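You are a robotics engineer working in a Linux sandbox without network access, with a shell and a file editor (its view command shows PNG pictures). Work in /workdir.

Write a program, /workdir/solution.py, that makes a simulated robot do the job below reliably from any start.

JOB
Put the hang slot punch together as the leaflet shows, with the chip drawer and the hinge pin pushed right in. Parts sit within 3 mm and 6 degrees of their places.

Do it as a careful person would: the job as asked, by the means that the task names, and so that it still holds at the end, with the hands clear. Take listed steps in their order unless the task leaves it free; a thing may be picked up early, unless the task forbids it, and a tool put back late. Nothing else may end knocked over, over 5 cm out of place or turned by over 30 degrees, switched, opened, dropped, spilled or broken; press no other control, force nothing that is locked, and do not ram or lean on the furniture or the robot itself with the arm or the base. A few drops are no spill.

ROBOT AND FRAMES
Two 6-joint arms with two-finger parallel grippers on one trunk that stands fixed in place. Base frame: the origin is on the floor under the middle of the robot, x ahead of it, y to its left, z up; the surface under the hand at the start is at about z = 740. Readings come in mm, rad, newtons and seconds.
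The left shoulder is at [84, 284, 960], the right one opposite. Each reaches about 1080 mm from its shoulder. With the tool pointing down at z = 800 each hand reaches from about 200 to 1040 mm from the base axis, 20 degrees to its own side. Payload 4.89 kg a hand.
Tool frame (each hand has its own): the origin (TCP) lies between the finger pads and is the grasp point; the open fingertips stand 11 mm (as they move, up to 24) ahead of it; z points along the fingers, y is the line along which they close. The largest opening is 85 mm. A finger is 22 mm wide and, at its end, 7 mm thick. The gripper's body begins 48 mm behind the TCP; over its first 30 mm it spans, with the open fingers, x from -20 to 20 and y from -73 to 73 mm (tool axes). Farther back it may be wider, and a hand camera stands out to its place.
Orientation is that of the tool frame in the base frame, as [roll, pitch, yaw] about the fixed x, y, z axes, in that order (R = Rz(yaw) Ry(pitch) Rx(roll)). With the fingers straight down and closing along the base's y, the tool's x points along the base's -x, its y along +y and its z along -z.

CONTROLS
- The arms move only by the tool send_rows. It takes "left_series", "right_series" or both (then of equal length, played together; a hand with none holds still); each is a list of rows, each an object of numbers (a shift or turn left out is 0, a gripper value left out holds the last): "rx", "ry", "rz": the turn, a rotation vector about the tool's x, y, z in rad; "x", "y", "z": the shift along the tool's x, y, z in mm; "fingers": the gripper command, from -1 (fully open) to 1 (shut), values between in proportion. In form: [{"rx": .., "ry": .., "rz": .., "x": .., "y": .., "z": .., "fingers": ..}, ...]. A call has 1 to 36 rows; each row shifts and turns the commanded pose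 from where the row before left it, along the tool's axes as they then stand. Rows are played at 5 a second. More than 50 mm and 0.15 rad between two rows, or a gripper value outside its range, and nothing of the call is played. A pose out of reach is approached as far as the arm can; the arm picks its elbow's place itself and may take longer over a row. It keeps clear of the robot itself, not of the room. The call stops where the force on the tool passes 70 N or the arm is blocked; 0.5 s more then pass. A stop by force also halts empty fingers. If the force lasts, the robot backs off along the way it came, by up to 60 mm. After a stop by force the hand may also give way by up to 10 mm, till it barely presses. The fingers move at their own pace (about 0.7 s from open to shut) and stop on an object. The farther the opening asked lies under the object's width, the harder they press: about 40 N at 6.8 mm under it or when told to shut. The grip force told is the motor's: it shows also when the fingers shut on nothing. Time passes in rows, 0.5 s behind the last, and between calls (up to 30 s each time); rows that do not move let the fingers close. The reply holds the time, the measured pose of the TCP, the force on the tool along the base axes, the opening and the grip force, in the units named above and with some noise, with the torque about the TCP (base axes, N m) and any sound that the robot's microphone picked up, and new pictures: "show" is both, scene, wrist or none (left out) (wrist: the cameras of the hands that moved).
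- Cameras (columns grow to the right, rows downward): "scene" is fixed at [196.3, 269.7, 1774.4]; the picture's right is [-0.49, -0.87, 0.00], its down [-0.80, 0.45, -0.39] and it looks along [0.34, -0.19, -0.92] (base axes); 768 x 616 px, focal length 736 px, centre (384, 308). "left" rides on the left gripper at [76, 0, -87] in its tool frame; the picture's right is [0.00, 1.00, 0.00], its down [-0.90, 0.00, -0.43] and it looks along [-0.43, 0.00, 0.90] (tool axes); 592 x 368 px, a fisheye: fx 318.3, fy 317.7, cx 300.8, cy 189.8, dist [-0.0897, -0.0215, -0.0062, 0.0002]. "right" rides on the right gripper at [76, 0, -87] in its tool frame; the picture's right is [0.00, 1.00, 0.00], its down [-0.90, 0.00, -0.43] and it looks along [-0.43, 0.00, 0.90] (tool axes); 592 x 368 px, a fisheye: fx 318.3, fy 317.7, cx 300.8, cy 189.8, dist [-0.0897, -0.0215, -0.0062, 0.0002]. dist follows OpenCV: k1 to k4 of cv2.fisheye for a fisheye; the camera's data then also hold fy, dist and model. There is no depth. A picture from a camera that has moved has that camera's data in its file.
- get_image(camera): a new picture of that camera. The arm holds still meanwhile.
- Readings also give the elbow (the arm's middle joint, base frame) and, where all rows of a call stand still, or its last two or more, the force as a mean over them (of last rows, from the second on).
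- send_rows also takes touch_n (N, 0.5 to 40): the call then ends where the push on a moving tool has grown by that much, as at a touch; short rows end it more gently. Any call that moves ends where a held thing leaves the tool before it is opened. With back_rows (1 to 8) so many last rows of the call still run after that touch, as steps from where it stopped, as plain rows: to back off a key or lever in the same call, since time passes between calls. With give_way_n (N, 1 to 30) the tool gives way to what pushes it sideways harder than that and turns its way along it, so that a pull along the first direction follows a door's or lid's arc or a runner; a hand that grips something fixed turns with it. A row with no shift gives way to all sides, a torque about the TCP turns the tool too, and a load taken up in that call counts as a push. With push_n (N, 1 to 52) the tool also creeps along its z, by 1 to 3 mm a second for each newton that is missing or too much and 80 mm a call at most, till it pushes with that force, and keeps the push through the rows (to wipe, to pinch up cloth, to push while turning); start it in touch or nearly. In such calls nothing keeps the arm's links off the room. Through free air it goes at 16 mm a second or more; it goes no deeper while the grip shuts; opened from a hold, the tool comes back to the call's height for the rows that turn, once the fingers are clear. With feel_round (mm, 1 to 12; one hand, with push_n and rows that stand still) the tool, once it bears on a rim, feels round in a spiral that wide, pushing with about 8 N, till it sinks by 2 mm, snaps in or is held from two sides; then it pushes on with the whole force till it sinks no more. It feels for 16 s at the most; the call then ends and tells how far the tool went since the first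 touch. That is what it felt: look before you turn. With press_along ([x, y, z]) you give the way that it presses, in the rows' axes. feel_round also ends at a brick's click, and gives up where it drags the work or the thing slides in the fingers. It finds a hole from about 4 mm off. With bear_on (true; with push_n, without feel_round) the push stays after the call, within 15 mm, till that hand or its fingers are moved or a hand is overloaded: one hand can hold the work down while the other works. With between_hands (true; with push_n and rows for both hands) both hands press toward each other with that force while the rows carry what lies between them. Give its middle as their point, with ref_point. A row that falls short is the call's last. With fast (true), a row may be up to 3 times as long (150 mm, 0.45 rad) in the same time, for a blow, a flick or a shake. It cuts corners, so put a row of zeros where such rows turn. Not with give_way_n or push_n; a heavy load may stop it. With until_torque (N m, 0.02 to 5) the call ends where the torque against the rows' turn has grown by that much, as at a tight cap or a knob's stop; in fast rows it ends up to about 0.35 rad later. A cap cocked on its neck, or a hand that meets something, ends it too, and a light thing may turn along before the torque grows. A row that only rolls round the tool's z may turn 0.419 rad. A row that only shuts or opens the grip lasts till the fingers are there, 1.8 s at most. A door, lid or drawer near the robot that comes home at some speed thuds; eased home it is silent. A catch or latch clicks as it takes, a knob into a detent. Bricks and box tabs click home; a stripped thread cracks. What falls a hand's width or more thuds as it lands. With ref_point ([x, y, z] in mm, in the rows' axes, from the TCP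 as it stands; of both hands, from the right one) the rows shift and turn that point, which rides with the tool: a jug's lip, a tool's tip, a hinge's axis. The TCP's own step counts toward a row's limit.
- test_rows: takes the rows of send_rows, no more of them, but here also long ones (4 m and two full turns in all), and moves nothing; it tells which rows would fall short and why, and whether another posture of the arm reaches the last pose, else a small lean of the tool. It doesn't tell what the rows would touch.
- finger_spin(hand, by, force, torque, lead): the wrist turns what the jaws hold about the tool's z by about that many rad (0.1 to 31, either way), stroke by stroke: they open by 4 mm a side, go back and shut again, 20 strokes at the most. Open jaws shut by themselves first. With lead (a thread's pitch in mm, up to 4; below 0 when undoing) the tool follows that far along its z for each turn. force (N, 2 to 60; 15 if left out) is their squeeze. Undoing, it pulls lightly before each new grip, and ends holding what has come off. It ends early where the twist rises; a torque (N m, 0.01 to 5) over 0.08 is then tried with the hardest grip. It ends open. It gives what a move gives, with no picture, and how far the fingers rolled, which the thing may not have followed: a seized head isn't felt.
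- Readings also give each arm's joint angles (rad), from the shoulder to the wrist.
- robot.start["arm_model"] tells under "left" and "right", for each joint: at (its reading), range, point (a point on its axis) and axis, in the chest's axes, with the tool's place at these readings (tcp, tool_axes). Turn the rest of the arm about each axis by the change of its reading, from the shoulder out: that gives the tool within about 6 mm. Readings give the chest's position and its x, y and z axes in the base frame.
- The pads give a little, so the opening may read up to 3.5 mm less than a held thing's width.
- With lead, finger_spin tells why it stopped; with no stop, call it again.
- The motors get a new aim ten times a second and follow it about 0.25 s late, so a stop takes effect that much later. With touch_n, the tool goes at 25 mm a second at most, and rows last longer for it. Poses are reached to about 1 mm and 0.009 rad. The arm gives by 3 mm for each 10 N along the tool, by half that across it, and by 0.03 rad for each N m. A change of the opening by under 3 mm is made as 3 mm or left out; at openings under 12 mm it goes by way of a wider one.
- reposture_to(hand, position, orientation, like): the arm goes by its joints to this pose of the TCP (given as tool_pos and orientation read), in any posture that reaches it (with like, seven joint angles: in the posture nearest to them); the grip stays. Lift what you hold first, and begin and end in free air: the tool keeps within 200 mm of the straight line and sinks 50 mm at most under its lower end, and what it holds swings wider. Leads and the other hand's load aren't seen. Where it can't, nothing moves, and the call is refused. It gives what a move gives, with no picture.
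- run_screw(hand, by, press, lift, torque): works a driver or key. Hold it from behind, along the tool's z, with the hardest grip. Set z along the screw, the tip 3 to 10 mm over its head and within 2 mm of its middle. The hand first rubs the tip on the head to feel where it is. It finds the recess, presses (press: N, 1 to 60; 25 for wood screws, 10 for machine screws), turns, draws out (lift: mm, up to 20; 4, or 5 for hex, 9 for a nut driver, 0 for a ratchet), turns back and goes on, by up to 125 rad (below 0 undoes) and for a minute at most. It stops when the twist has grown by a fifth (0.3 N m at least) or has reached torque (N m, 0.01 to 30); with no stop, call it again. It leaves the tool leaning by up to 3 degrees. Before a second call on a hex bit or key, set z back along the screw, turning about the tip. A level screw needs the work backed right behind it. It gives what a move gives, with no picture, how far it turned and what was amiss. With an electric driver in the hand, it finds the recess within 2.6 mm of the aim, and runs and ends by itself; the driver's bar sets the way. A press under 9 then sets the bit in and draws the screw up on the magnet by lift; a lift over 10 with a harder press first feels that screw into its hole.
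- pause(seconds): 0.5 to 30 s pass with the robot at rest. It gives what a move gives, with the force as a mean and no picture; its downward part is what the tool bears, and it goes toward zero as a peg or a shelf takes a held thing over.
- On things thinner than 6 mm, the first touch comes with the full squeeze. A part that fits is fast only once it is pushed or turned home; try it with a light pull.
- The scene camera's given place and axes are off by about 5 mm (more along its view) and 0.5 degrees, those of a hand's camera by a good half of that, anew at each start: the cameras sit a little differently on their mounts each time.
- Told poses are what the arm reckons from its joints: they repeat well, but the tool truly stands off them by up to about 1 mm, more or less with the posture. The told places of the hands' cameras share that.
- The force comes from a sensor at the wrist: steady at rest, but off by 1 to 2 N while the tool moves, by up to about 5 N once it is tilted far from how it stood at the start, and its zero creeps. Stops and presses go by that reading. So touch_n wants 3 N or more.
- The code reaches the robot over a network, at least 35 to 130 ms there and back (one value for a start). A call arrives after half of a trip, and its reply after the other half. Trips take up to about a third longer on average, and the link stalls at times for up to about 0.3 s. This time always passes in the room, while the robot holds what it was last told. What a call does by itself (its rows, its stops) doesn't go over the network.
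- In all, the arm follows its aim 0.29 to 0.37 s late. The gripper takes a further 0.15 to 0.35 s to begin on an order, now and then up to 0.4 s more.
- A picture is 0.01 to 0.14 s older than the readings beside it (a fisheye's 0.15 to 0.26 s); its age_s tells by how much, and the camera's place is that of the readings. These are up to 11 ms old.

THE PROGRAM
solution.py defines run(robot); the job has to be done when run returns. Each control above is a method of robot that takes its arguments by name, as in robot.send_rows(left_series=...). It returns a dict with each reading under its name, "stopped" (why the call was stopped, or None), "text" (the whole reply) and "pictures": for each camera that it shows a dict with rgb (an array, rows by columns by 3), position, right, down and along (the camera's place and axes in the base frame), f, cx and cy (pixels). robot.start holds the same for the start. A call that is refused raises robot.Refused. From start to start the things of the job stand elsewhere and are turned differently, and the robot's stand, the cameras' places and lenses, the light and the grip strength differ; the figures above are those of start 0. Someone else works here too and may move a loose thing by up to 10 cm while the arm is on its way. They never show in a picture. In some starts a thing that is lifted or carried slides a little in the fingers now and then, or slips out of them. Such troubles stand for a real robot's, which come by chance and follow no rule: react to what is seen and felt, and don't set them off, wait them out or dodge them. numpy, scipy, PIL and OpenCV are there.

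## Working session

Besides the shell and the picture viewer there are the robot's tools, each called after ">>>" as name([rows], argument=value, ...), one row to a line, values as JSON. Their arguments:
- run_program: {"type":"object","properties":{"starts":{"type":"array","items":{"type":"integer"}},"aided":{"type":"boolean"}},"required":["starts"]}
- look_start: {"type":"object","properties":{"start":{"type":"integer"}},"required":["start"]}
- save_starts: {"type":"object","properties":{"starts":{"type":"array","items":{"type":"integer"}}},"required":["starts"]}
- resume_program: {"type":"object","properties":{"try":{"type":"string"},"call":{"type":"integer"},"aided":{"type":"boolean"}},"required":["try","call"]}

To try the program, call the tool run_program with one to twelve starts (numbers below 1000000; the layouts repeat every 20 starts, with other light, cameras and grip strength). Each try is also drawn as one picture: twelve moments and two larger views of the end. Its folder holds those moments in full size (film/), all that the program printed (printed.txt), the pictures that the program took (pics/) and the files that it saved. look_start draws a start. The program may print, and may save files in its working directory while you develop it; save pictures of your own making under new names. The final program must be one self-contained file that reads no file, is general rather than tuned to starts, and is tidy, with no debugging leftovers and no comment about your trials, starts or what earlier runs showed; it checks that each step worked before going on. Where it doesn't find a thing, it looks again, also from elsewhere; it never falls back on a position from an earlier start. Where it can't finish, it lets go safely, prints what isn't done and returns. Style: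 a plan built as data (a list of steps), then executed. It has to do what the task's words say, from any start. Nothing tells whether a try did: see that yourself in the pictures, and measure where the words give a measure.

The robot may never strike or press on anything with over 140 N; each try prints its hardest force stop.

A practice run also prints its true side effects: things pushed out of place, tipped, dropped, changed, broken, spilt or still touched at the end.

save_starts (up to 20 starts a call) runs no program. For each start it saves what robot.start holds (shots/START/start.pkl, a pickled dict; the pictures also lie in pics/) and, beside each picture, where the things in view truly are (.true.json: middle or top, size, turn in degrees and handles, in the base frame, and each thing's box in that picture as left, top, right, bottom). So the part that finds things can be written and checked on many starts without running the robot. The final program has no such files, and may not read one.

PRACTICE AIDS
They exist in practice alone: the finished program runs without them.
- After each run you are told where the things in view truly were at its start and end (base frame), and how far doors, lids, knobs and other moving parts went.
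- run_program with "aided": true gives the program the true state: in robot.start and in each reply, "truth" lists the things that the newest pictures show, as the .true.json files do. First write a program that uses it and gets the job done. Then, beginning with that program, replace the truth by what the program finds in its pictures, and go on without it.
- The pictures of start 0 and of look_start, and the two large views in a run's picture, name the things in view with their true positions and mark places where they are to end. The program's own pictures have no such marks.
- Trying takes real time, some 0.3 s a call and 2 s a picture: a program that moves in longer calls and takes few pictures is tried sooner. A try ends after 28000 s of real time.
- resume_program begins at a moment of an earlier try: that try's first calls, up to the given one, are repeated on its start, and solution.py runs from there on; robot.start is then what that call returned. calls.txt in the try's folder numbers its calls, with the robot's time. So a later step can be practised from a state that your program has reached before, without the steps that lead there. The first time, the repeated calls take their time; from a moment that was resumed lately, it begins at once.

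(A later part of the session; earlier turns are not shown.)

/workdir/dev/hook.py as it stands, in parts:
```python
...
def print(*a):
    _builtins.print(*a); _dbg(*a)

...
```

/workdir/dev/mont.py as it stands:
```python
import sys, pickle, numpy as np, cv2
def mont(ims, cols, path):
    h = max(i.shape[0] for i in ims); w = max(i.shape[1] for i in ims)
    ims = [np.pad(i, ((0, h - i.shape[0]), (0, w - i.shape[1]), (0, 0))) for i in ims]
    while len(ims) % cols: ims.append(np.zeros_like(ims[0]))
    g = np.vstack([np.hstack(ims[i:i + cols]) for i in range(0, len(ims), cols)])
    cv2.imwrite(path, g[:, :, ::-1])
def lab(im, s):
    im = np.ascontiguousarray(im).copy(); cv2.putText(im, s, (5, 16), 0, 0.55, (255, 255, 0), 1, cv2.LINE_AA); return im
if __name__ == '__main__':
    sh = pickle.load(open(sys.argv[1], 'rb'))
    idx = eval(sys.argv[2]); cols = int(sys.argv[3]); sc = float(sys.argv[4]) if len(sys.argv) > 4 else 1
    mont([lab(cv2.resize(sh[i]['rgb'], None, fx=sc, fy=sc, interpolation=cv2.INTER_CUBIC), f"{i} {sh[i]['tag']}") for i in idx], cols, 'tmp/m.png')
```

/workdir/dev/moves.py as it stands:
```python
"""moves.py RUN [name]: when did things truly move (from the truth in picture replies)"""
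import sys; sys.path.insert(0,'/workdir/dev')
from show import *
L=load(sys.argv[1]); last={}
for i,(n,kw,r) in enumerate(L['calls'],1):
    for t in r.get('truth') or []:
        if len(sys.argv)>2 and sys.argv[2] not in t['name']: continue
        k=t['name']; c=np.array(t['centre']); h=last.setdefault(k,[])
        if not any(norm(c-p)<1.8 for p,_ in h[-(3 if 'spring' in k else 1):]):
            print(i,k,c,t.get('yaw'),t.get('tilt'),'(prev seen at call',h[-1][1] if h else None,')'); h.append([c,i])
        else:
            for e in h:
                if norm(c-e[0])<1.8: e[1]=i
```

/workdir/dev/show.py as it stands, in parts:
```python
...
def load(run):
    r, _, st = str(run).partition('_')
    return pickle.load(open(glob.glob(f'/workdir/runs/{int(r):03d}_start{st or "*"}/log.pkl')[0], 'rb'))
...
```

View /workdir/runs/017_start136/film.png

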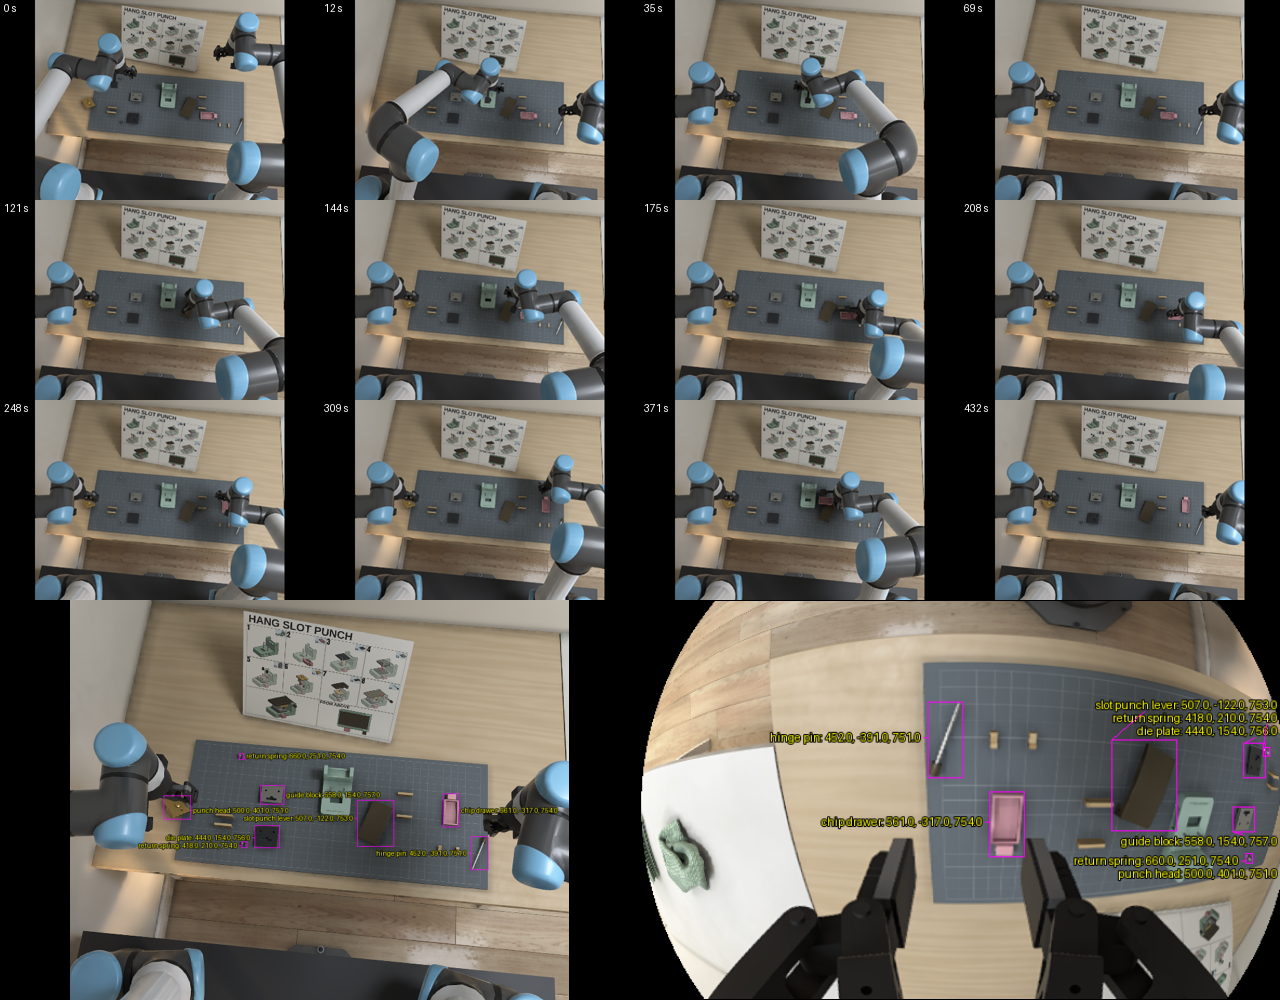

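```bash
cd /workdir; cat src/p5_parts.py src/p7_search.py
```

```text
# ------------------------------------------------------------------------------------- parts

LEVEL = np.eye(4)


@dataclass(frozen=True, eq=False)
class Hold:
    """Where the fingers take a part: they close along `across` and reach `depth` past `point`."""
    point: tuple
    across: np.ndarray
    width: float
    depth: float
    cost: float = 0.0


@dataclass(frozen=True, eq=False)
class Stance:
    """A way for a part to lie, and the turns in which to look for it so."""
    pose: np.ndarray
    unusual: bool = False
    yaws: range = range(0, 360, 10)


def usual(*turns):
    return tuple(Stance(turn(axis, degrees)) for axis, degrees in turns)


def tumbled(*turns):
    return tuple(Stance(turn(axis, degrees), True) for axis, degrees in turns)


@dataclass(frozen=True, eq=False)
class Kind:
    name: str
    shape: Shape
    stances: tuple                  # the ways it may lie, the best one to be picked up from first
    holds: tuple = ()
    tint: tuple = (0, 0)            # red and blue over green, against the mat; None for bare wire
    sparkle: float = 0.0            # the least that it sparkles in a close view, if it is bare metal
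    twins: tuple = (LEVEL,)         # moves that bring it onto itself
    slack: tuple = (20, 20, 20, 0.3, 0.3, 0.3)      # how freely a fit may move it where it lies (base axes)
    slip: tuple = (4, 0.7, 4, 0.01, 0.15, 0.01)     # and in the fingers (tool axes); None if they hide it
    clarity: float = 1.0            # how much of its outline shows against the mat, compared with a plain part's

    @property
    def slight(self):
        """Whether it is so small or thin that any clutter may look like it."""
        return self.sparkle > 0

    @cached_property
    def grips(self):
        """Every hold with every tool pose, in the part's frame, that takes it there."""
        grips = []
        for hold, flip, lean in itertools.product(self.holds, (1, -1), range(0, 360, 6)):
            y, z = flip * hold.across, apply(turn(hold.across, lean) @ swing(Y, hold.across), -Z)
            grips.append((hold, pose(np.transpose([cross(y, z), y, z]), hold.point + z * (hold.depth - fingertip(hold.width)))))
        return grips


BODY = Kind('slot punch body', body_shape(), usual((Y, 0)))
DRAWER = Kind(
    'chip drawer', drawer_shape(), usual((Y, 0)) + tumbled((Y, 180), (Y, 90), (Y, -90), (X, 15), (X, -15)),
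    (Hold((0, -82.3, 9), X, 21.8, 6.5), Hold((0, -55, 6), X, 37, 3.5, 30), Hold((0, -35, 6), X, 37, 3.5, 45),
     Hold((0, -78, 9), Z, 15.4, 8, 45)), (0.17, 0))
DIE = Kind(
    'die plate', plate_shape(-40, 3.8), usual((Y, 0)) + tumbled((Y, 22), (Y, -22), (X, 22), (X, -22)),
    (Hold((-13, 0, 2), Y, 57, 3.5), Hold((-24, 0, 2), Y, 57, 3.5, 15), Hold((-2, 0, 2), Y, 57, 3.5, 15),
     Hold((-13, 0, 2), X, 54, 3.5, 45)), (0.015, 0))
GUIDE = Kind(
    'guide block', plate_shape(-32.1, 9.9, step=2),
    usual((Y, 0)) + tumbled((Y, 180), (Y, 90), (Y, -90), (X, 90), (X, -90), (Y, 22), (Y, -22), (X, 22), (X, -22)),
    (Hold((-9, 0, 5), Y, 57, 3.5), Hold((-19, 0, 5), Y, 57, 3.5, 15), Hold((1, 0, 5), Y, 57, 3.5, 15),
     Hold((-9, 0, 6), X, 46.1, 3.5, 45)), (0.03, -0.03))
SPRING = Kind(
    'return spring', spring_shape(), (Stance(LEVEL, yaws=range(1)), Stance(turn(Y, 90), yaws=range(0, 180, 15))),
    (Hold((0, 0, 9), Y, 11.6, 4.5),), None, 0.024,
    tuple(placed(turn(Z, spin) @ turn(Y, over), 7.8 * Z, 7.8 * Z) for spin in range(0, 360, 15) for over in (0, 180)),
    slack=(20, 20, 0.5, 0.002, 0.002, 0.3), slip=None, clarity=0.72)
HEAD = Kind(
    'punch head', head_shape(), usual((Y, 33), (Y, 0)) + tumbled((Y, 170), (Y, -84), (X, 65), (X, -65)),
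    (Hold((-7, 0, 4), Y, 57, 6), Hold((-16, 0, 4), Y, 57, 6, 12), Hold((3, 0, 4), Y, 57, 6, 12),
     Hold((-4, 0, 4), X, 48.5, 6, 45)), (0.12, -0.25))
LEVER = Kind(
    'slot punch lever', lever_shape(), usual((Y, -8)) + tumbled((Y, 180), (X, 90), (X, -90), (Y, 14), (Y, -30)),
    (Hold((-33, 0, 8), Y, 56, 6.5), Hold((-45, 0, 8), Y, 56, 6.5, 10), Hold((-57, 0, 8), Y, 56, 6.5, 25),
     Hold((-70, 0, 8), Y, 56, 6.5, 45), Hold((-42, 0, 9), Z, 11.7, 0.5, 45)), (0.07, -0.12))
PIN = Kind(
    'hinge pin', pin_shape(), (Stance(turn(X, -3), yaws=range(0, 360, 4)),) + tumbled((X, 14), (X, -20)),
    (Hold((0, -10, 0), X, 13.6, 5), Hold((0, -16, 0), X, 13.6, 5, 12), Hold((0, 14, 0), X, 4.8, 3, 45)),
    (0.05, -0.05), 0.01, tuple(turn(Y, spin) for spin in range(0, 360, 8)))

BODY_SLACK = (10, 10, 0.7, 0.003, 0.003, 0.2)


class Part(Frame):
    """A part and what is known of its pose.

    `track` holds its poses on the way into the body, the seat first, each with the play that it has there."""

    def __init__(self, kind, track=()):
        super().__init__(None, shape=kind.shape)
        self.kind, self.name, self.track = kind, kind.name, track
        self.stances = [stance for stance in kind.stances if not stance.unusual]
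        self.last_seen, self.not_at, self.looks, self.fitted = None, [], 0, False

    def put(self, T, slack=None, parent=None):
        self.T, self.prior, self.slack, self.parent = T, T, slack, parent

    def lay(self, T, slack=None):
        """Puts it at T in the world, on a frame in its middle that has the base's axes."""
        middle = shift(apply(T, self.shape.centre))
        self.put(inv(middle) @ T, None, Frame(middle, slack))
        self.fitted = False

    def lose(self, near):
        """It may have fallen, so it may lie any way up."""
        self.put(None)
        self.last_seen, self.not_at, self.stances, self.fitted = near, [], self.kind.stances, False

    def like(self, T):
        """Its pose, or that twin of it which is nearest to T."""
        return min((self.world @ twin for twin in self.kind.twins), key=lambda own: apart(own, T, 30))


@dataclass(frozen=True, eq=False)
class Grasp:
    arm: Arm
    pick: np.ndarray            # the tool's pose in the world
    in_hand: np.ndarray         # the part's pose in the tool frame
    hold: Hold
    opening: float


# ------------------------------------------------------------------------------ finding parts

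CELL = 2.0              # of the maps in which parts stand out from mat and table
ROUGH_SLACK = (20, 20, 0.7, 0.04, 0.04, 0.3)
WIRE_SPARKLE = 0.03     # bare wire sparkles at least this much
SURE_FIT = 0.5          # a close look that scores this much has found the part
HEAD_START = 0.17       # for a part in the body, which hides much of it
CLOSE_YAWS = ((-50, 50), (-75, 15), (-15, 75))
SWEEPS = (              # wide views of each half of the table: x and y on the mat, the hand's yaw and lean
    ((-90, 30, 0, 15), (0, 60, 90, 15), (0, 230, 90, 15), (0, 400, 90, 15)),
    ((-60, 90, 0, 15), (80, 110, 0, 5), (80, 350, 0, 5), (-70, 370, 0, 15)))


class Search:
    """Looks for one part in given views, among the things that are known."""

    def __init__(self, bench, part, views):
        self.bench, self.part, self.views = bench, part, views
        self.known = bench.known(but=part)
        self.fixed = [bench.room] + [thing for thing in self.known if thing not in bench.loose()]

    @cached_property
    def novelties(self):
        return [view.novelty(self.known) for view in self.views]

    def proposals(self, spot, spread):
        """Poses near the spot: on the mat or the table, or on what stands there."""
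        bench, shape, floors = self.bench, self.part.shape, set()
        for thing in (bench.room, *self.known):
            for corners in (apply(thing.world, solid) for solid in thing.shape.solids):
                if norm(spot[:2] - spot[:2].clip(corners.min(0)[:2], corners.max(0)[:2])) < 0.7 * shape.radius:
                    floors.add(round(corners[:, 2].max()))
        deep_on_mat = (abs(apply(inv(bench.mat.T), spot)[:2]) < MAT_HALF - 0.5 * shape.radius).all()
        floors = [z for z in floors if bench.floor - (3 if deep_on_mat else 9) < z < bench.floor + TRAVEL_HEIGHT]
        guesses = [guess for z in floors for guess in
                   propose(shape, self.part.stances, self.views, self.novelties, np.r_[spot[:2], z], spread)]
        return [replace(guess, score=guess.score * self.plausible(guess.T, 4))
                for guess in sorted(guesses, key=lambda g: -g.score)[:90]]

    def plausible(self, T, tolerance):
        """1 if the part rests on something at pose T; less the more it floats, or sinks into something."""
        shape = self.part.shape
        points = apply(T, np.vstack([shape.points[::3], shape.corners]))
        floats = min(thing.distances(points).min() for thing in (self.bench.room, *self.known))
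        sinks = max(max(-thing.distances(points).min(), (shape.cores - thing.distances(apply(T, shape.middles))).max())
                    for thing in self.fixed)
        return max(0.3, 1 - 0.12 * max(0, floats - tolerance, sinks - tolerance))

    @cached_property
    def sparkles(self):
        return [view.sparkle(self.bench.upstanding(but=self.part)) for view in self.views]

    def rating(self):
        """How well all the views bear out the part where a fit has just left it."""
        part = self.part
        score = (part.score + part.scores.min()) / 2 / part.kind.clarity
        if part.kind.sparkle:
            least = min(cv2.mean(sparkle, cv2.erode(view.silhouette([part]), np.ones((2, 2), np.uint8)))[0]
                        for view, sparkle in zip(self.views, self.sparkles))
            score *= min(1, least / part.kind.sparkle)
        return score

    def fitted(self, guess, slack, scatter=0):
        """The guess after a fit, which leaves the part at that pose. With `scatter`, poses round it are tried too."""
        part, slack = self.part, np.minimum(self.part.kind.slack, slack)
        for view in self.views:
            view.shake.T = view.shake.prior
        part.lay(guess.T, slack)
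        if scatter:
            spans = np.minimum(slack, scatter * np.array([*[0.3 * part.shape.radius] * 2, 9, 0.15, 0.15, 0.1]))
            refit(part, part.parent, spans, self.views, self.known)
        else:
            fit([part], self.views, (7, 5) + FINE if part.shape.radius > 20 else FINE, self.known)
        return Guess(self.rating() * self.plausible(part.world, 2) - 0.03 * guess.unusual, part.world, guess.unusual)

    def best_of(self, guesses, slack, rounds):
        """Fits the guesses, searches round the best few in rounds (how many, how widely), and keeps the very best."""
        guesses = [self.fitted(guess, slack) for guess in guesses]
        for keep, scatter in rounds:
            guesses += [self.fitted(guess, slack, scatter)
                        for guess in best_guesses(guesses, keep) if guess.score > 0.5 * GOOD_FIT]
        return self.fitted(best_guesses(guesses, 1)[0], slack)

    def near(self, spot, spread, hints=()):
        """Leaves the part at the pose near the spot that fits best."""
        count = len(self.part.stances)
        guesses = best_guesses(self.proposals(spot, spread), 4 + count) + [Guess(0, T) for T in hints]
        best = self.best_of(guesses, np.inf, ((2 + count // 3, 1), (3, 0.35)))
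        middle = self.part.centre
        end_for_end = replace(best, T=placed(turn(Z, 180), middle, middle) @ best.T)
        return self.best_of([best, end_for_end], np.inf, ((2, 0.35),))

    def on_track(self, places):
        """Leaves the part where it fits best at these places of its way into the body."""
        part, body, guesses = self.part, self.bench.body, []
        frames = free_frames([body], self.views)
        fresh = [frame.T for frame in frames]
        for T, play in places:
            for frame, was in zip(frames, fresh):
                frame.T = was
            part.put(T, play, body)
            score = fit([part, body], self.views, (5,) + FINE, self.known)
            guesses.append((score - 0.06 * (T is not part.track[0][0]), part.T, [frame.T for frame in frames]))
        score, T, poses = max(guesses, key=lambda guess: guess[0])
        print('  track', part.name, np.round([g[0] for g in guesses], 2), to_twist(inv(part.track[0][0]) @ T).round(3))  # debug
        for frame, best in zip(frames, poses):
            frame.T = best
        part.put(T, None, body)
        return Guess(score, part.world)


class Survey:
    """Wide views of the table, in which the parts that are not known stand out."""

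    def __init__(self, bench, views):
        self.bench, self.views, self.known = bench, views, bench.known()
        self.grid = lattice(apply(bench.mat.T, (0, 0, 0)), (188, 590), CELL)

    @cached_property
    def charts(self):
        beyond = (abs(apply(inv(self.bench.mat.T), self.grid)[..., :2]) - MAT_HALF).max(-1)
        return [Chart(view, self.grid, (beyond < -4, beyond > 7), self.known) for view in self.views]

    def guesses(self, part):
        """Poses that the part may have, the best first. Places where it was looked for in vain count less."""
        found = self.patches(part) if part.kind.tint else self.glints(part)
        for guess in found:
            guess.score *= 0.7 ** sum(norm((apply(guess.T, part.shape.centre) - spot)[:2]) < 12 for spot in part.not_at)
        return best_guesses(found, 5)

    def glints(self, part):
        """Where something sparkles from every side."""
        total, count = 0, 0
        for view in self.views:
            pixels = view.project(self.grid + part.shape.centre)
            seen = view.inside(pixels, 0.8) & (view.sample(view.covered(self.known), pixels) == 0)
            total += seen * np.log(view.sample(blur(view.sparkle(self.bench.upstanding()), 2), pixels).clip(1e-4))
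            count += seen
        sparkle = (count > 0) * np.exp(total / np.maximum(count, 1))
        return [Guess(GOOD_FIT * sparkle[place] / WIRE_SPARKLE, shift(self.grid[place]))
                for place in peaks(sparkle, 8, WIRE_SPARKLE / 2, part.shape.radius)]

    def patches(self, part):
        """Where something of the part's size and tint stands out, with the part fitted to it."""
        kind, radius, grid, found = part.kind, part.shape.radius, self.grid, []
        seen = sum(chart.seen for chart in self.charts)
        share = sum(chart.odd * np.exp(-((chart.tint - kind.tint) ** 2).sum(2) / 0.07 ** 2)
                    * (chart.busy if kind.slight else 1) for chart in self.charts) / np.maximum(seen, 1)
        sigma, spread = (2.2, radius + 2) if kind.slight else (radius / CELL / 2.3, 10 + 0.35 * radius)
        blobs = blobness(np.float32(share), sigma)
        for place in peaks(blobs, 8 if kind.slight else 4, 0.2 * blobs.max() + 0.002, 2.5 * sigma):
            spot = grid[place]
            views = sorted(self.views, key=lambda view: angle(spot - view.world[:3, 3], view.world[:3, 2]))
            search = Search(self.bench, part, [view for view in views if view.shows(spot)][:2] or views[:1])
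            guesses = best_guesses(search.proposals(spot, spread), 5)
            guess = search.best_of(guesses, ROUGH_SLACK, () if kind.slight else ((2, 1),))
            inner = np.vstack([(solid + 2 * solid.mean(0)) / 3 for solid in part.shape.solids])
            i, j = np.round((apply(guess.T, inner) - grid[0, 0])[:, :2] / CELL).astype(int).T
            under = j.clip(0, len(grid) - 1), i.clip(0, len(grid[0]) - 1)
            cover = share[under].sum() / max(1, (seen[under] > 0).sum())
            print('      ', part.name, spot.round(), round(float(blobs[place]), 3), apply(guess.T, part.shape.centre).round(), round(guess.score, 2), 'cover', round(float(cover), 2))  # debug
            found.append(replace(guess, score=guess.score * min(1, 0.5 + 1.5 * cover)))
        part.put(None)
        return found


class Finder:
    """Takes the cameras round to find things: roughly in wide views, then exactly in close ones."""

    def __init__(self, bench):
        self.bench = bench

    # ---- mat and body

    @staticmethod
    def overview(picture, height):
        """The scene camera's picture laid out on a level grid of 4 mm: the grid, and the logs of its colours."""
        view, grid = View(picture, Frame(LEVEL)), lattice((500, 50, height), (400, 700), 4)
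        pixels = view.project(grid)
        return grid, *np.moveaxis(np.log(view.sample(view.soft, pixels).clip(0) + 8), -1, 0) * view.inside(pixels)

    def place_mat(self, picture):
        """Places the mat roughly: it is a cool oblong on the warm table."""
        grid, red, _, blue = self.overview(picture, self.bench.floor)
        usual_warmth = np.percentile((red - blue)[red > 0], (15, 85))
        warmth = np.float32((red > 0) * ((red - blue).clip(*usual_warmth) - usual_warmth.mean()))
        size = np.int32(MAT_HALF / 2) + 1
        inner, outer = (cv2.boxFilter(warmth, -1, tuple(s.tolist()), normalize=False) for s in (size, size + 10))
        contrast = (outer - inner) / ((size + 10).prod() - size.prod()) - inner / size.prod()
        margin = np.s_[size[1] // 2:-size[1] // 2, size[0] // 2:-size[0] // 2]
        self.bench.mat.T = shift(grid[margin][peaks(contrast[margin], 1, -np.inf, 1)[0]])

    def scene(self):
        """A picture from above, with both arms drawn back."""
        for arm in self.bench.arms:
            self.bench.park(arm)
        return self.bench.robot.get_image(camera='scene')['pictures']['scene']

    def find_body(self):
        """Looks for the body from above, where it is the green thing on the mat, and then more closely."""
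        bench, body = self.bench, self.bench.body
        grid, red, green, blue = self.overview(self.scene(), bench.floor + 30)
        on_mat = (abs(grid - bench.mat.T[:3, 3])[..., :2] < MAT_HALF).all(-1)
        greenness = np.minimum(*(green - other - np.median((green - other)[on_mat]) for other in (red, blue)))
        spot = grid[peaks(blur(np.float32(on_mat * greenness.clip(0, 0.25) ** 2), 8), 1, -1, 1)[0]] - 30 * Z
        for arm, yaw in ((bench.left, 0), (bench.right, 45), (bench.left, -45)):
            bench.level_body(shift(spot))
            bench.park(bench.other(arm))
            view = bench.look(arm, spot, yaw, 10, 290)
            guesses = propose(body.shape, body.stances, [view], [view.novelty(())], spot, 80)
            body.slack = (20, 20, 8, 0.02, 0.02, 0.3)
            score = best_fit(body, body, [guess.T for guess in best_guesses(guesses, 6)], [view], ROUGH)
            bench.level_body(body.T)
            print('body', spot, to_twist(body.T).round(3), round(score, 2))  # debug
            if score > GOOD_FIT:
                bench.body_known = True
                return
        raise Trouble('the body is not to be seen')

    def fit_mat(self, views):
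        """Fits the mat where it is thought to be, or else round the body, which stands on it."""
        bench, mat = self.bench, self.bench.mat
        was, mat.slack = mat.T, (20, 20, 0.3, 0.001, 0.001, 0.02)
        for mat.prior, span in ((was, 30), (shift(bench.body.T[:3, 3]), 60)):
            refit(mat, mat, (span, span, 0, 0, 0, 0.01), views, bench.known())
            print('mat', to_twist(mat.T).round(3), mat.scores.round(2), round(mat.score, 2))  # debug
            if mat.score > 0.75 * GOOD_FIT:
                return
        mat.T = was
        raise Trouble('the mat is not to be made out')

    # ---- loose parts

    def survey(self, sweep):
        """Looks over the whole table and finds the loose parts anew; gives the views."""
        bench, views = self.bench, []
        for arm in bench.arms[::-1]:
            bench.park(bench.other(arm))
            views += [bench.look(arm, apply(bench.mat.T, (x, arm.side * y, 0)), -arm.side * yaw, lean, 310)
                      for x, y, yaw, lean in sweep]
        self.fit_mat(views)
        self.assign([part for part in bench.parts if not part.fitted], views)
        return views

    def assign(self, parts, views):
        """Gives each part the place that suits it best, the large parts first and the clearest first."""
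        for part in parts:
            part.put(None)
        for kinds in ((DRAWER, DIE, GUIDE, HEAD, LEVER), (PIN,), (SPRING,)):
            survey, group = Survey(self.bench, views), [part for part in parts if part.kind in kinds]
            guesses = {kind: survey.guesses(part) for kind, part in {part.kind: part for part in group}.items()}
            pairs = [(guess, part) for part in group for guess in guesses[part.kind]]
            for guess, part in sorted(pairs, key=lambda pair: -pair[0].score):
                print('   ', part.name, apply(guess.T, part.shape.centre).round(), round(guess.score, 2), 'taken' if self.taken(part, guess.T) else '') if guess.score > 0.3 else 0  # debug
                if part.T is None and guess.score > 0.75 * GOOD_FIT and not self.taken(part, guess.T):
                    part.lay(guess.T)

    def taken(self, part, T):
        """Whether another loose part lies where this one would at pose T."""
        return any(other.distances(apply(T, part.shape.middles)).min() < 3 for other in self.bench.loose(but=part)
                   if part.kind.slight or not other.kind.slight)

    def likely(self, part, views):
        """Where the part seems to be in wide views: scores and spots, the best first."""
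        part.put(None)
        guesses = Survey(self.bench, views).guesses(part)
        print('   likely', [(apply(g.T, part.shape.centre).round().tolist(), round(float(g.score), 2)) for g in guesses])  # debug
        return [(guess.score, apply(guess.T, part.shape.centre)) for guess in guesses
                if guess.score > 0.5 * GOOD_FIT and not self.taken(part, guess.T)]

    def spots(self, part):
        """Where to look for the part: where it was, round about there, and then wherever it seems to be."""
        bench = self.bench
        if part.T is not None:
            part.last_seen = part.centre
            yield part.last_seen
        if part.last_seen is not None:
            spot = np.r_[part.last_seen[:2], bench.floor]
            arm = bench.nearer(spot)
            bench.park(bench.other(arm))
            likely = self.likely(part, [bench.look(arm, spot, yaw, 10, 310) for yaw in (45, -45)])[:3]
            yield from (place for score, place in likely if score > GOOD_FIT)
            if bench.body.distances([spot + 10 * Z])[0] < 50:
                yield apply(bench.body.T @ part.track[0][0], part.shape.centre)
            yield from (place for score, place in likely[:2] if score < GOOD_FIT)
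        part.stances = part.kind.stances
        for sweep in SWEEPS[::-1]:
            yield from (place for _, place in self.likely(part, self.survey(sweep))[:3])
            yield from apply(bench.body.T, [(-32, 0, 25), (45, 0, 55), (5, 35, 25), (5, -35, 25)])

    def locate(self, part, arm=None):
        """Finds the part's exact pose; gives the arm that looked and its views."""
        bench = self.bench
        for count, spot in enumerate(self.spots(part)):
            looker = arm or bench.nearer(spot)
            bench.park(bench.other(looker))
            views = []
            for yaw in CLOSE_YAWS[part.looks % len(CLOSE_YAWS)]:
                views.append(bench.look(looker, spot, yaw, -5, 180, past=[bench.body], unlike=views))
            part.looks += 1
            score = self.best_pose(part, views, spot)
            print('found', part.name, part.centre.round(1), part.world[2, :3].round(3), round(heading(part.world)), part.scores.round(2), round(score, 2))  # debug
            if score > max(GOOD_FIT, SURE_FIT - 0.015 * count) and not self.taken(part, part.world):
                self.check_neighbours(part, views)
                return looker, views
            part.put(None)
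            part.not_at.append(spot)
        raise Trouble(f'the {part.name} is not to be seen')

    def best_pose(self, part, views, spot):
        """Leaves the part at the pose near the spot that fits best, and gives its score."""
        body, search = self.bench.body, Search(self.bench, part, views)
        places = [(T, play) for T, play in part.track if norm(apply(body.T @ T, part.shape.centre) - spot) < 45]
        entered = Guess(-1, LEVEL)
        if places:
            part.put(None)
            self.bench.track_body(views)
            entered = search.on_track(places)
        free = search.near(spot, 22)
        if entered.score + HEAD_START > free.score:
            part.lay(entered.T, (1, 1, 1, 0.01, 0.01, 0.01))
        return max(entered.score + HEAD_START, free.score)

    def check_neighbours(self, part, views):
        """Makes sure of the loose parts that lie where the fingers may want to go."""
        shakes = [view.shake.T for view in views]
        for other in self.bench.loose(but=part):
            was, spot = other.world, other.centre
            if part.distances(apply(was, other.shape.points)).min() < 35 and all(view.shows(spot) for view in views):
                score = Search(self.bench, other, views).near(spot, 12, [was]).score
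                print('   neighbour', other.name, spot.round(1), other.centre.round(1), round(score, 2))  # debug
                if score < 0.7 * GOOD_FIT:
                    other.lose(spot)
                elif score < 1.2 * GOOD_FIT or self.taken(other, other.world):
                    other.lay(was)
        for view, shake in zip(views, shakes):
            view.shake.T = shake
```

```bash
cd /workdir; for s in 132 133 134 135 140 141 143; do echo "== $s"; cut -c1-170 runs/017_start$s/printed.txt; done; echo; grep -n "stopped in row" -B12 -A6 runs/017_start141/debug.txt | cut -c1-200 | head -90
```

```text
== 132
return spring: the return spring has moved
The punch is put together.
cpu 67 pictures 88
== 133
hinge pin: the right arm was stopped: stopped in row 5 (right hand): the held thing left the tool; the commanded pose is now the measured one
hinge pin: the right arm was stopped: stopped in row 7 (right hand): the held thing left the tool; the commanded pose is now the measured one
hinge pin: the right arm was stopped: stopped in row 5 (right hand): the held thing left the tool; the commanded pose is now the measured one
The punch is put together.
cpu 120 pictures 106
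== 134
slot punch lever: the right arm was stopped: stopped in row 4 (right hand): the held thing left the tool; the commanded pose is now the measured one
hinge pin: the right arm was stopped: stopped in row 4 (right hand): the held thing left the tool; the commanded pose is now the measured one
The punch is put together.
cpu 104 pictures 99
== 135
die plate: the left arm was stopped: stopped in row 7 (left hand): the held thing left the tool; the commanded pose is now the measured one
The punch is put together.
cpu 82 pictures 93
== 140
slot punch lever: the fingers met something by the slot punch lever
The punch is put together.
cpu 76 pictures 84
== 141
chip drawer: the right arm was stopped: stopped in row 6 (right hand): the force on the tool changed by as much as was asked; the commanded pose now lies on the row's lin
die plate: the left arm was stopped: stopped in row 6 (left hand): the held thing left the tool; the commanded pose is now the measured one
The punch is put together.
cpu 90 pictures 100
== 143
punch head: the left arm was stopped: stopped in row 5 (left hand): the held thing left the tool; the commanded pose is now the measured one
The punch is put together.
cpu 76 pictures 90

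37-[56]     return spring [347. 337. 753.] 0.55 
38-[56] == chip drawer
39-[63] found chip drawer [ 318.9 -260.2  754.2] [-0.003  0.002  1.   ] -120 [0.66 0.84] 0.7
40-[63]    grasp cost inf
41-[64]    grasp cost 7.1
42-[66] pick right [ 287.9 -242.7  771.8] [0.16 0.27 0.  ] -30 (0, -82.3, 9) 41.8 moved [-0.2  0.   0.6] [0.65 0.83 0.79]
43-[71] grip 22.4 43.6 [ 0.7 -0.4 -0.1] [ 0.392  0.     0.117  0.     0.005 -0.   ]
44-[72] set down chip drawer [ 391.04773672 -197.11023727  745.2168373 ] 3.3
45-[83] found chip drawer [ 392.  -196.7  754.6] [-0.006 -0.     1.   ] -89 [0.76 0.77] 0.76
46-[84]    grasp cost 7.2
47-[86] pick right [ 349.5 -197.7  772.5] [ 0.01 -0.1   0.  ] -179 (0, -82.3, 9) 41.8 moved [ 0.  -0.2  0. ] [0.76 0.77 0.9 ]
48-[91] grip 21.9 44.3 [ 1.9 -0.4  0.2] [-0.356 -0.    -0.312  0.    -0.    -0.   ]
49:[94] chip drawer: the right arm was stopped: stopped in row 6 (right hand): the force on the tool changed by as much as was asked; the commanded pose now lies on the row's line, as far along as the
50-[95] set down chip drawer [ 391.04773672 -197.11023727  745.2168373 ] 0.0
51:[96]    !! stopped in row 16 (right hand): the held thing left the tool; the commanded pose is now the measured one
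52-[98] == clearing the left hand
53-[98] == clearing the right hand
54-[100] == chip drawer
55-[106]        chip drawer [ 397. -155.  745.] 0.17 [ 414. -166.  755.] 0.75 cover 0.96
56-[106]        chip drawer [ 441. -179.  745.] 0.099 [ 414. -166.  755.] 0.75 cover 0.96
57-[106]    likely [([414.0, -166.0, 755.0], 0.75)]
--
69-[146]   push 6 3.2 [-1.9 -8.5  0.4] [0.9 6.6 1.6] [503.   42.3 779.8] None
70-[147]   push 9 4.1 [ -1.7 -13.5   0.6] [0.9 9.1 1.8] [503.   43.1 779.6] None
71-[148]   push 12 6.0 [ -1.9 -18.3   1.1] [ 0.4 14.   1.9] [503.2  44.6 779.8] None
72-[149]   push 15 7.5 [ -0.2 -24.1   3.4] [ 0.9 17.5  1.9] [503.2  46.1 779.9] None
73-[150]   push 18 8.9 [ -1.5 -28.8   3.3] [ 0.8 21.9  2.5] [503.3  47.2 779.7] None
74-[158]   track chip drawer [0.73 0.23 0.15 0.1  0.15 0.1 ] [-0.106  0.     0.058 -0.    -0.    -0.   ]
75-[158]   inspect chip drawer 0.73 [0.14 0.17] [-0.     0.121  0.   ] [0.72 0.7 ] [523.739 -17.047 745.51    0.001  -0.001   0.012]
76-[158] == die plate
77-[165] found die plate [394.  154.5 755.6] [ 0.003 -0.003  1.   ] 0 [0.66 0.68] 0.66
78-[166]    grasp cost 0.0
79-[168] pick left [394.2 154.6 771.5] [-0. -0.  0.] 0 (-13, 0, 2) 77 moved [ 0.2  0.1 -0.1] [0.66 0.68 0.73]
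80-[174] grip 57.1 43.6 [ 0.1 -0.1  0.6] [-0.009  0.    -0.205  0.    -0.001 -0.   ]
81:[175]    !! stopped in row 6 (left hand): the held thing left the tool; the commanded pose is now the measured one
82:[175] die plate: the left arm was stopped: stopped in row 6 (left hand): the held thing left the tool; the commanded pose is now the measured one
83-[177] == clearing the left hand
84-[178] == clearing the right hand
85-[178] == die plate
86-[184]        die plate [395. 175. 745.] 0.202 [396. 152. 755.] 0.73 cover 0.96
87-[184]        die plate [393. 133. 745.] 0.155 [396. 152. 755.] 0.73 cover 0.96
88-[184]        die plate [579.  45. 745.] 0.128 [590.  54. 748.] 0.32 cover 0.22
```

```bash
cd /workdir; cat dev/calls.py | head -40; cat dev/hook.py | head -70; sed -n 58,68p runs/017_start141/debug.txt | cut -c1-220; python3 dev/moves.py 17_141 | head -40
```

```text
import sys, pickle, glob, numpy as np
np.set_printoptions(suppress=True, linewidth=200)
r, _, st = sys.argv[1].partition('_')
L=pickle.load(open(glob.glob(f'/workdir/runs/{int(r):03d}_start{st or "*"}/log.pkl')[0],'rb'))
a,b=int(sys.argv[2]),int(sys.argv[3])
for i,(n,kw,r) in enumerate(L['calls'],1):
    if a<=i<=b:
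        if n=='get_image': print(i,'img',kw.get('camera')); continue
        arms=[k[:-7] for k in kw if k.endswith('_series')] or [kw.get('hand','left')]
        for arm in arms:
            rows=kw.get(arm+'_series',[])
            print(i,arm[0],len(rows),{k:v for k,v in kw.items() if not k.endswith('_series')},'t',r['t'],r[arm+'_tool_pos'],r[arm+'_orientation'],'F',r[arm+'_wrist_force'],'w',r[arm+'_grip_width'],r[arm+'_grip_force'],'| oF',r[('left' if arm=='right' else 'right')+'_wrist_force'],(r['stopped'] or '')[:110])


# ---- development logging (left out of the final build)
import pickle as _pickle, traceback as _traceback, time as _time
np.set_printoptions(suppress=True, linewidth=200)
_LOG = dict(views=[], fits=[], calls=[])
_fit, _run, _view_init = fit, run, View.__init__
_NCALL = [0]
import builtins as _builtins
_DBG = open('debug.txt', 'w')
def _dbg(*a):
    _builtins.print(f'[{_NCALL[0]}]', *a, file=_DBG, flush=True)
def print(*a):
    _builtins.print(*a); _dbg(*a)

def _init(self, picture, mount, grippers=()):
    _view_init(self, picture, mount, grippers)
    self.index = len(_LOG['views'])
    _LOG['views'].append(dict(picture={k: (v if k != 'rgb' else cv2.imencode('.png', v)[1]) for k, v in picture.items()},
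                              mount=mount.T, grippers=[(g.T, g.opening) for g in grippers], truth=_LOG.get('truth'), call=_NCALL[0]))
View.__init__ = _init
_gr = Arm.gripper.fget
def _gripper(self):
    g = _gr(self); g.opening = round(self.opening); return g
Arm.gripper = property(_gripper)

_best_fit = best_fit
_DEPTH = [0]
def best_fit(thing, frame, starts, views, reaches, blockers=()):
    before = [thing.world]
    _DEPTH[0] += 1
    out = _best_fit(thing, frame, starts, views, reaches, blockers)
    _DEPTH[0] -= 1
    _note([thing], before, views, blockers)
    return out

def fit(things, views, reaches=ROUGH, blockers=()):
    before = [t.world for t in things]
    out = _fit(things, views, reaches, blockers)
    if not _DEPTH[0]:
        _note(things, before, views, blockers)
    return out

def _note(things, before, views, blockers):
    _LOG['fits'].append(dict(things=[(getattr(t, 'name', 'mat'), t.world, b, t.score) for t, b in zip(things, before)],
                             views=[(v.index, v.world) for v in views],
                             blockers=[(getattr(t, 'name', 'mat'), t.world) for t in blockers if t not in things]))

class _Proxy:
    def __init__(self, robot):
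        self._r = robot; self.start = robot.start; self.Refused = robot.Refused
    def __getattr__(self, name):
        f = getattr(self._r, name)
        def call(**kw):
            _NCALL[0] += 1
            r = f(**kw)
            if r.get('truth'): _LOG['truth'] = r['truth']
            _LOG.setdefault('cpu', []).append(_time.process_time())
            _LOG['calls'].append((name, {k: v for k, v in kw.items()}, {k: v for k, v in r.items() if k != 'pictures'}))
            for line in r['text'].split('\n'):
                if any(w in line for w in ('sound', 'heard', 'click', 'thud', 'left the')):
                    _dbg('   !!', line[:200])
            return r
        return call

def run(robot):
    t0 = _time.process_time()
    try:
        _run(_Proxy(robot))
    except Exception:
[112] found chip drawer [ 413.7 -165.8  754.6] [0.    0.004 1.   ] 63 [0.85 0.85] 0.85
[113]    grasp cost 21.2
[115] pick right [ 451.4 -185.1  772.5] [0.05 0.1  0.  ] -27 (0, -82.3, 9) 41.8 moved [-0.1  0.2  0.3] [0.85 0.85 0.72]
[121] grip 21.9 43.8 [ 0.6 -0.5  0.7] [ 0.277 -0.     0.33   0.    -0.005  0.   ]
[127]   measure [0.76 0.72] slip [-0.856 -0.527 -0.255  0.002  0.     0.012] body [0.72 0.74] [523.893 -16.781 746.346  -0.     -0.      0.002]
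[130]   off [ 2.709  5.774 -2.842 -0.003 -0.007  0.012] left [ 0.042 -0.716 -0.026  0.001  0.007  0.006]
[132]   measure [0.75 0.76] slip [ 0.092  0.034 -0.225 -0.    -0.001  0.   ] body [0.71 0.75] [523.493 -16.947 746.149  -0.      0.001   0.002]
[134]   off [-0.514  0.503 -0.275 -0.    -0.006 -0.005] left [-0.482 -0.398  0.272  0.     0.006  0.005]
[137]   gap 71.7 force [ 1.  -0.3  0.1] [0.7 1.4 1.3] free
[138]   gap 62.5 force [ 0.4 -0.5  0.6] [0.8 1.4 0.9] free
[139]   gap 7.6 force [ 1.7 -0.2  0.3] [0.4 0.6 1.4] free
1 chip drawer [ 319. -259.  754.] 151.0 0 (prev seen at call None )
1 die plate [394. 154. 756.] -90.0 0 (prev seen at call None )
1 guide block [508. 154. 757.] -90.0 0 (prev seen at call None )
1 return spring [348. 336. 754.] 14.0 0 (prev seen at call None )
1 return spring [550. 311. 754.] -172.0 0 (prev seen at call 1 )
1 punch head [574. 194. 754.] -175.0 33 (prev seen at call None )
1 slot punch lever [374.   4. 753.] 118.0 8 (prev seen at call None )
1 hinge pin [ 513. -337.  751.] -106.0 3 (prev seen at call None )
1 slot punch body [524. -16. 781.] -90.0 0 (prev seen at call None )
1 punch leaflet [820.  40. 873.] -84.0 0 (prev seen at call None )
5 grey work mat [482. -16. 755.] -90.0 0 (prev seen at call None )
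73 chip drawer [ 392. -196.  787.] -179.0 1 (prev seen at call 72 )
74 chip drawer [ 392. -196.  762.] -179.0 1 (prev seen at call 73 )
75 chip drawer [ 393. -196.  755.] -179.0 1 (prev seen at call 74 )
92 chip drawer [ 450. -135.  811.] -43.0 30 (prev seen at call 91 )
93 chip drawer [ 504. -111.  765.] -90.0 15 (prev seen at call 92 )
94 chip drawer [ 504. -108.  754.] -90.0 0 (prev seen at call 93 )
96 chip drawer [ 415. -165.  754.] -27.0 0 (prev seen at call 95 )
122 chip drawer [ 502. -114.  785.] -91.0 1 (prev seen at call 121 )
123 chip drawer [ 501. -114.  760.] -91.0 1 (prev seen at call 122 )
128 chip drawer [ 503. -109.  756.] -89.0 1 (prev seen at call 127 )
130 chip drawer [ 505. -109.  757.] -89.0 1 (prev seen at call 129 )
133 chip drawer [ 502. -109.  756.] -89.0 1 (prev seen at call 132 )
134 chip drawer [ 504. -109.  757.] -89.0 1 (prev seen at call 133 )
137 chip drawer [ 504. -100.  756.] -89.0 1 (prev seen at call 136 )
138 chip drawer [504. -91. 757.] -89.0 0 (prev seen at call 137 )
139 chip drawer [504. -36. 757.] -90.0 0 (prev seen at call 138 )
146 chip drawer [504. -27. 757.] -90.0 0 (prev seen at call 145 )
147 slot punch body [524. -14. 781.] -90.0 0 (prev seen at call 146 )
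148 chip drawer [504. -24. 757.] -90.0 1 (prev seen at call 147 )
149 slot punch body [524. -11. 781.] -90.0 0 (prev seen at call 148 )
150 chip drawer [504. -21. 757.] -90.0 1 (prev seen at call 149 )
151 chip drawer [504. -28. 756.] -89.0 0 (prev seen at call 150 )
151 slot punch body [524. -16. 781.] -89.0 0 (prev seen at call 150 )
175 die plate [395. 151. 756.] -94.0 0 (prev seen at call 174 )
200 die plate [511. -19. 833.] -90.0 0 (prev seen at call 199 )
201 die plate [514. -17. 833.] -89.0 0 (prev seen at call 200 )
202 die plate [514. -18. 817.] -89.0 0 (prev seen at call 201 )
207 die plate [515. -16. 809.] -89.0 0 (prev seen at call 206 )
210 die plate [514. -17. 802.] -89.0 0 (prev seen at call 209 )
```

```bash
cd /workdir; grep -n "has moved" -B10 -A16 runs/017_start132/debug.txt | cut -c1-200; echo ------; grep -n "met something" -B10 -A16 runs/017_start140/debug.txt | cut -c1-200
```

```text
87-[187]   measure [0.65 0.67 0.64] slip [0. 0. 0. 0. 0. 0.] body [0.77 0.68] [523.58   83.748 745.968   0.001   0.      0.016]
88-[189]   off [ 1.156 -0.886 -7.888  0.002 -0.     0.002] left [-0.065 -0.016  0.487 -0.002  0.    -0.002]
89-[190]   gap 19.4 force [ 0.6  0.3 -0.7] [-0.4  0.2 -0.3] free
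90-[191]   gap -0.9 force [0.1 0.  1.3] [-0.4  0.1 -0.2] free
91-[198]   track return spring [0.49 0.31 0.3  0.26 0.17 0.18] [ 0.56   0.133  0.517  0.002 -0.034  0.01 ]
92-[198]   inspect return spring 0.49 [0.21 0.23] [0.517 0.576 0.036] [0.78 0.64] [523.746  83.67  746.124   0.001  -0.001   0.016]
93-[198] == return spring
94-[205] found return spring [375.6 382.5 753. ] [ 0.001 -0.     1.   ] -18 [0.64 0.61] 0.86
95-[206]    grasp cost 1.2
96-[208] pick left [377.6 382.6 773.8] [-0.   0.1  0. ] 0 (0, 0, 9) 31.6 moved [0.  0.2 0. ] [0.64 0.61 0.06]
97:[208] return spring: the return spring has moved
98-[208] == clearing the left hand
99-[209] == clearing the right hand
100-[209] == return spring
101-[215] found return spring [369.5 395.3 752. ] [-1.    -0.     0.001] 0 [0.49 0.29] 0.07
102-[221]    likely [([377.0, 444.0, 753.0], 0.93), ([507.0, 272.0, 753.0], 0.48), ([505.0, 234.0, 753.0], 0.42), ([569.0, 134.0, 753.0], 0.22)]
103-[227] found return spring [375.9 444.7 753.7] [0.001 0.    1.   ] -37 [0.73 0.6 ] 0.88
104-[229]    grasp cost 2.5
105-[231] pick left [377.6 445.5 774.3] [-0.02  0.1   0.  ] 13 (0, 0, 9) 31.6 moved [-0.4  0.5 -0.1] [0.76 0.61 0.75]
106-[238] grip 10.8 19.6 [ 0.3  0.2 -0.2] [-0.704  0.    -0.682 -0.     0.008  0.   ]
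107-[244]   measure [0.76 0.61 0.75] slip [0. 0. 0. 0. 0. 0.] body [0.75 0.69] [522.98   83.825 746.317  -0.      0.001   0.015]
108-[245]   off [-0.827 -0.671 -8.989  0.     0.01  -0.003] left [ 0.031  0.387  1.197 -0.    -0.01   0.003]
109-[246]   gap 19.4 force [ 0.5  0.7 -0.2] [-0.8  0.3  0.4] free
110-[247]   gap -1.0 force [-0.4 -0.1  2.8] [-1.   0.1  0.2] free
111-[251]   track return spring [0.48 0.42 0.23 0.28 0.23 0.18] [ 1.169  0.338  0.112  0.01  -0.037  0.005]
112-[251]   inspect return spring 0.48 [0.29 0.09] [0.112 1.217 0.039] [0.72 0.71] [523.464  83.562 746.127   0.001  -0.      0.012]
113-[251] == punch head
------
115-[254]   measure [0.66 0.78] slip [ 0.074  0.139 -0.479  0.001  0.003  0.   ] body [0.88 0.62] [574.542  87.189 745.348   0.001  -0.001   0.004]
116-[256]   off [ 0.081 -0.123 -8.972 -0.    -0.004 -0.004] left [0.439 0.113 0.072 0.    0.004 0.004]
117-[257]   gap 5.2 force [ 3.  -0.4  3.2] [0.3 0.5 0.6] free
118-[258]   gap -0.3 force [2.1 0.4 6.8] [0.3 0.4 0.4] free
119-[264]   track punch head [0.73 0.14 0.24] [ 0.14  -0.037 -0.127  0.004 -0.012  0.006]
120-[264]   inspect punch head 0.73 [0.31 0.28] [-0.127  0.145  0.014] [0.74 0.61] [574.565  87.137 745.512   0.      0.002   0.004]
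121-[264] == slot punch lever
122-[271] found slot punch lever [652.7 -12.6 752.2] [ 0.139 -0.002  0.99 ] -161 [0.77 0.68] 0.7
123-[273]    grasp cost 79.7
124-[275] pick right [640.4 -16.5 772.7] [ 0.02 -0.06  0.  ] 19 (-33, 0, 8) 76 moved [-0.3  0.3  0.3] [0.76 0.68 0.75]
125:[276] slot punch lever: the fingers met something by the slot punch lever
126-[277] == clearing the left hand
127-[277] == clearing the right hand
128-[279] == slot punch lever
129-[285] found slot punch lever [652.3 -12.6 752.7] [ 0.137 -0.012  0.99 ] -161 [0.79 0.58] 0.63
130-[291]    grasp cost 89.0
131-[293] pick right [677.3  -3.9 767.9] [-0.03  0.13  0.  ] 19 (-70, 0, 8) 76 moved [-0.1  0.2  0.1] [0.78 0.58 0.62]
132-[299] grip 56.3 43.1 [-0.4 -0.3  1.9] [ 0.101 -0.     0.541 -0.     0.001 -0.   ]
133-[305]   measure [0.47 0.81] slip [ 1.552 -0.695  0.961  0.008 -0.006 -0.014] body [0.68 0.6 ] [574.855  88.019 745.736   0.001  -0.      0.008]
134-[307]   off [-2.256  0.702 -7.592 -0.007 -0.007 -0.006] left [ 0.134 -0.159  1.102 -0.002 -0.002 -0.003]
135-[310]   rock True 13.0 [ 0.2  0.2 -0.4] -0.7 None
136-[311]   gap -1.1 force [ 0.3 -0.1  2.4] [0.1 0.  1.5] free
137-[315]   track slot punch lever [0.83 0.51 0.28 0.26 0.14 0.15] [-0.232  0.588 -1.103  0.006 -0.007  0.003]
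138-[315]   inspect slot punch lever 0.83 [0.31 0.15] [-1.103  0.632  0.009] [0.83 0.64] [574.668  87.856 745.845  -0.      0.001   0.003]
139-[315] == hinge pin
140-[323] found hinge pin [ 407.9 -214.4  750.8] [-0.443 -0.04   0.896] 8 [0.66 0.73] 0.68
141-[325]    grasp cost 20.2
```

```bash
cd /workdir; export OMP_NUM_THREADS=1 OPENBLAS_NUM_THREADS=1; sed -i "s/        if n=='get_image': print(i,'img',kw.get('camera')); continue/        if n=='get_image': print(i,'img',kw.get('camera')); continue\n        if n=='test_rows': print(i,'test'); continue/" dev/calls.py; python3 dev/calls.py 17_140 270 278 | cut -c1-260; python3 - <<'E'
import pickle,glob
L=pickle.load(open('/workdir/runs/017_start140/log.pkl','rb'))
print([(i,v['call']) for i,v in enumerate(L['views']) if 264<v['call']<296])
for t in L['calls'][274][2].get('truth',[]): print({k:v for k,v in t.items() if k!='box'})
E
```

```text
270 r 23 {} t 507.7 [644.4, -18.0, 827.5] [-3.14, 0.082, -2.529] F [0.2, -0.7, 0.5] w 85.1 0.0 | oF [0.3, -0.2, 0.1] 
271 img right
272 test
273 test
274 r 6 {} t 512.8 [636.7, -18.0, 814.5] [3.14, 0.066, -2.802] F [0.5, -0.8, 0.1] w 76.5 0.1 | oF [0.0, -0.4, 0.1] 
275 img right
276 r 9 {'touch_n': 8} t 515.5 [638.4, -16.7, 783.2] [3.133, 0.068, -2.799] F [-0.1, -1.2, 1.7] w 76.5 0.7 | oF [0.4, -0.5, 0.0] stopped in row 9 (right hand): the force on the tool changed by as much as was asked; the commanded pose now l
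277 r 5 {} t 517.2 [634.9, -17.7, 825.1] [3.133, 0.068, -2.798] F [0.3, -0.9, 0.2] w 76.5 0.0 | oF [0.2, -0.2, 0.1] 
278 r 12 {} t 520.4 [430.7, -268.6, 1044.2] [3.138, -0.002, -3.131] F [-0.2, -0.5, 0.0] w 76.5 0.0 | oF [0.2, -0.3, 0.0] 
[(63, 268), (64, 271), (65, 275), (66, 282), (67, 285), (68, 293)]
{'name': 'chip drawer', 'centre': [554.0, 75.0, 756.0], 'size': [83.0, 37.0, 17.0], 'yaw': -90.0, 'tilt': 0, 'foot_top_z': [748.0, 765.0]}
{'name': 'die plate', 'centre': [564.0, 86.0, 768.0], 'size': [57.0, 54.0, 4.0], 'yaw': -90.0, 'tilt': 0, 'foot_top_z': [766.0, 770.0]}
{'name': 'guide block', 'centre': [568.0, 87.0, 775.0], 'size': [57.0, 46.0, 10.0], 'yaw': -90.0, 'tilt': 0, 'foot_top_z': [770.0, 780.0]}
{'name': 'return spring', 'centre': [577.0, 103.0, 788.0], 'size': [12.0, 12.0, 16.0], 'yaw': 68.0, 'tilt': 0, 'foot_top_z': [780.0, 796.0]}
{'name': 'return spring', 'centre': [577.0, 70.0, 788.0], 'size': [12.0, 12.0, 16.0], 'yaw': -64.0, 'tilt': 0, 'foot_top_z': [780.0, 796.0]}
{'name': 'punch head', 'centre': [573.0, 86.0, 791.0], 'size': [57.0, 48.0, 36.0], 'yaw': -90.0, 'tilt': 1, 'foot_top_z': [772.0, 809.0]}
{'name': 'slot punch lever', 'centre': [652.0, -14.0, 753.0], 'size': [56.0, 108.0, 25.0], 'yaw': 109.0, 'tilt': 8, 'foot_top_z': [733.0, 773.0]}
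{'name': 'hinge pin', 'centre': [407.0, -216.0, 751.0], 'size': [91.0, 14.0, 14.0], 'yaw': -81.0, 'tilt': 11, 'foot_top_z': [741.0, 762.0]}
{'name': 'slot punch body', 'centre': [574.0, 87.0, 781.0], 'size': [76.0, 118.0, 70.0], 'yaw': -90.0, 'tilt': 0, 'foot_top_z': [746.0, 816.0]}
{'name': 'grey work mat', 'centre': [532.0, 84.0, 755.0], 'size': [800.0, 340.0, 31.0], 'yaw': -90.0, 'tilt': 0, 'foot_top_z': [740.0, 771.0]}
{'name': 'punch leaflet', 'centre': [857.0, 70.0, 873.0], 'size': [420.0, 193.0, 265.0], 'yaw': -92.0, 'tilt': 0, 'foot_top_z': [740.0, 1005.0]}
```

```bash
cd /workdir; export OMP_NUM_THREADS=1 OPENBLAS_NUM_THREADS=1; python3 dev/show.py 17_140 v63,v64,v65,v68 2 >/dev/null
```

```text
(no output)
```

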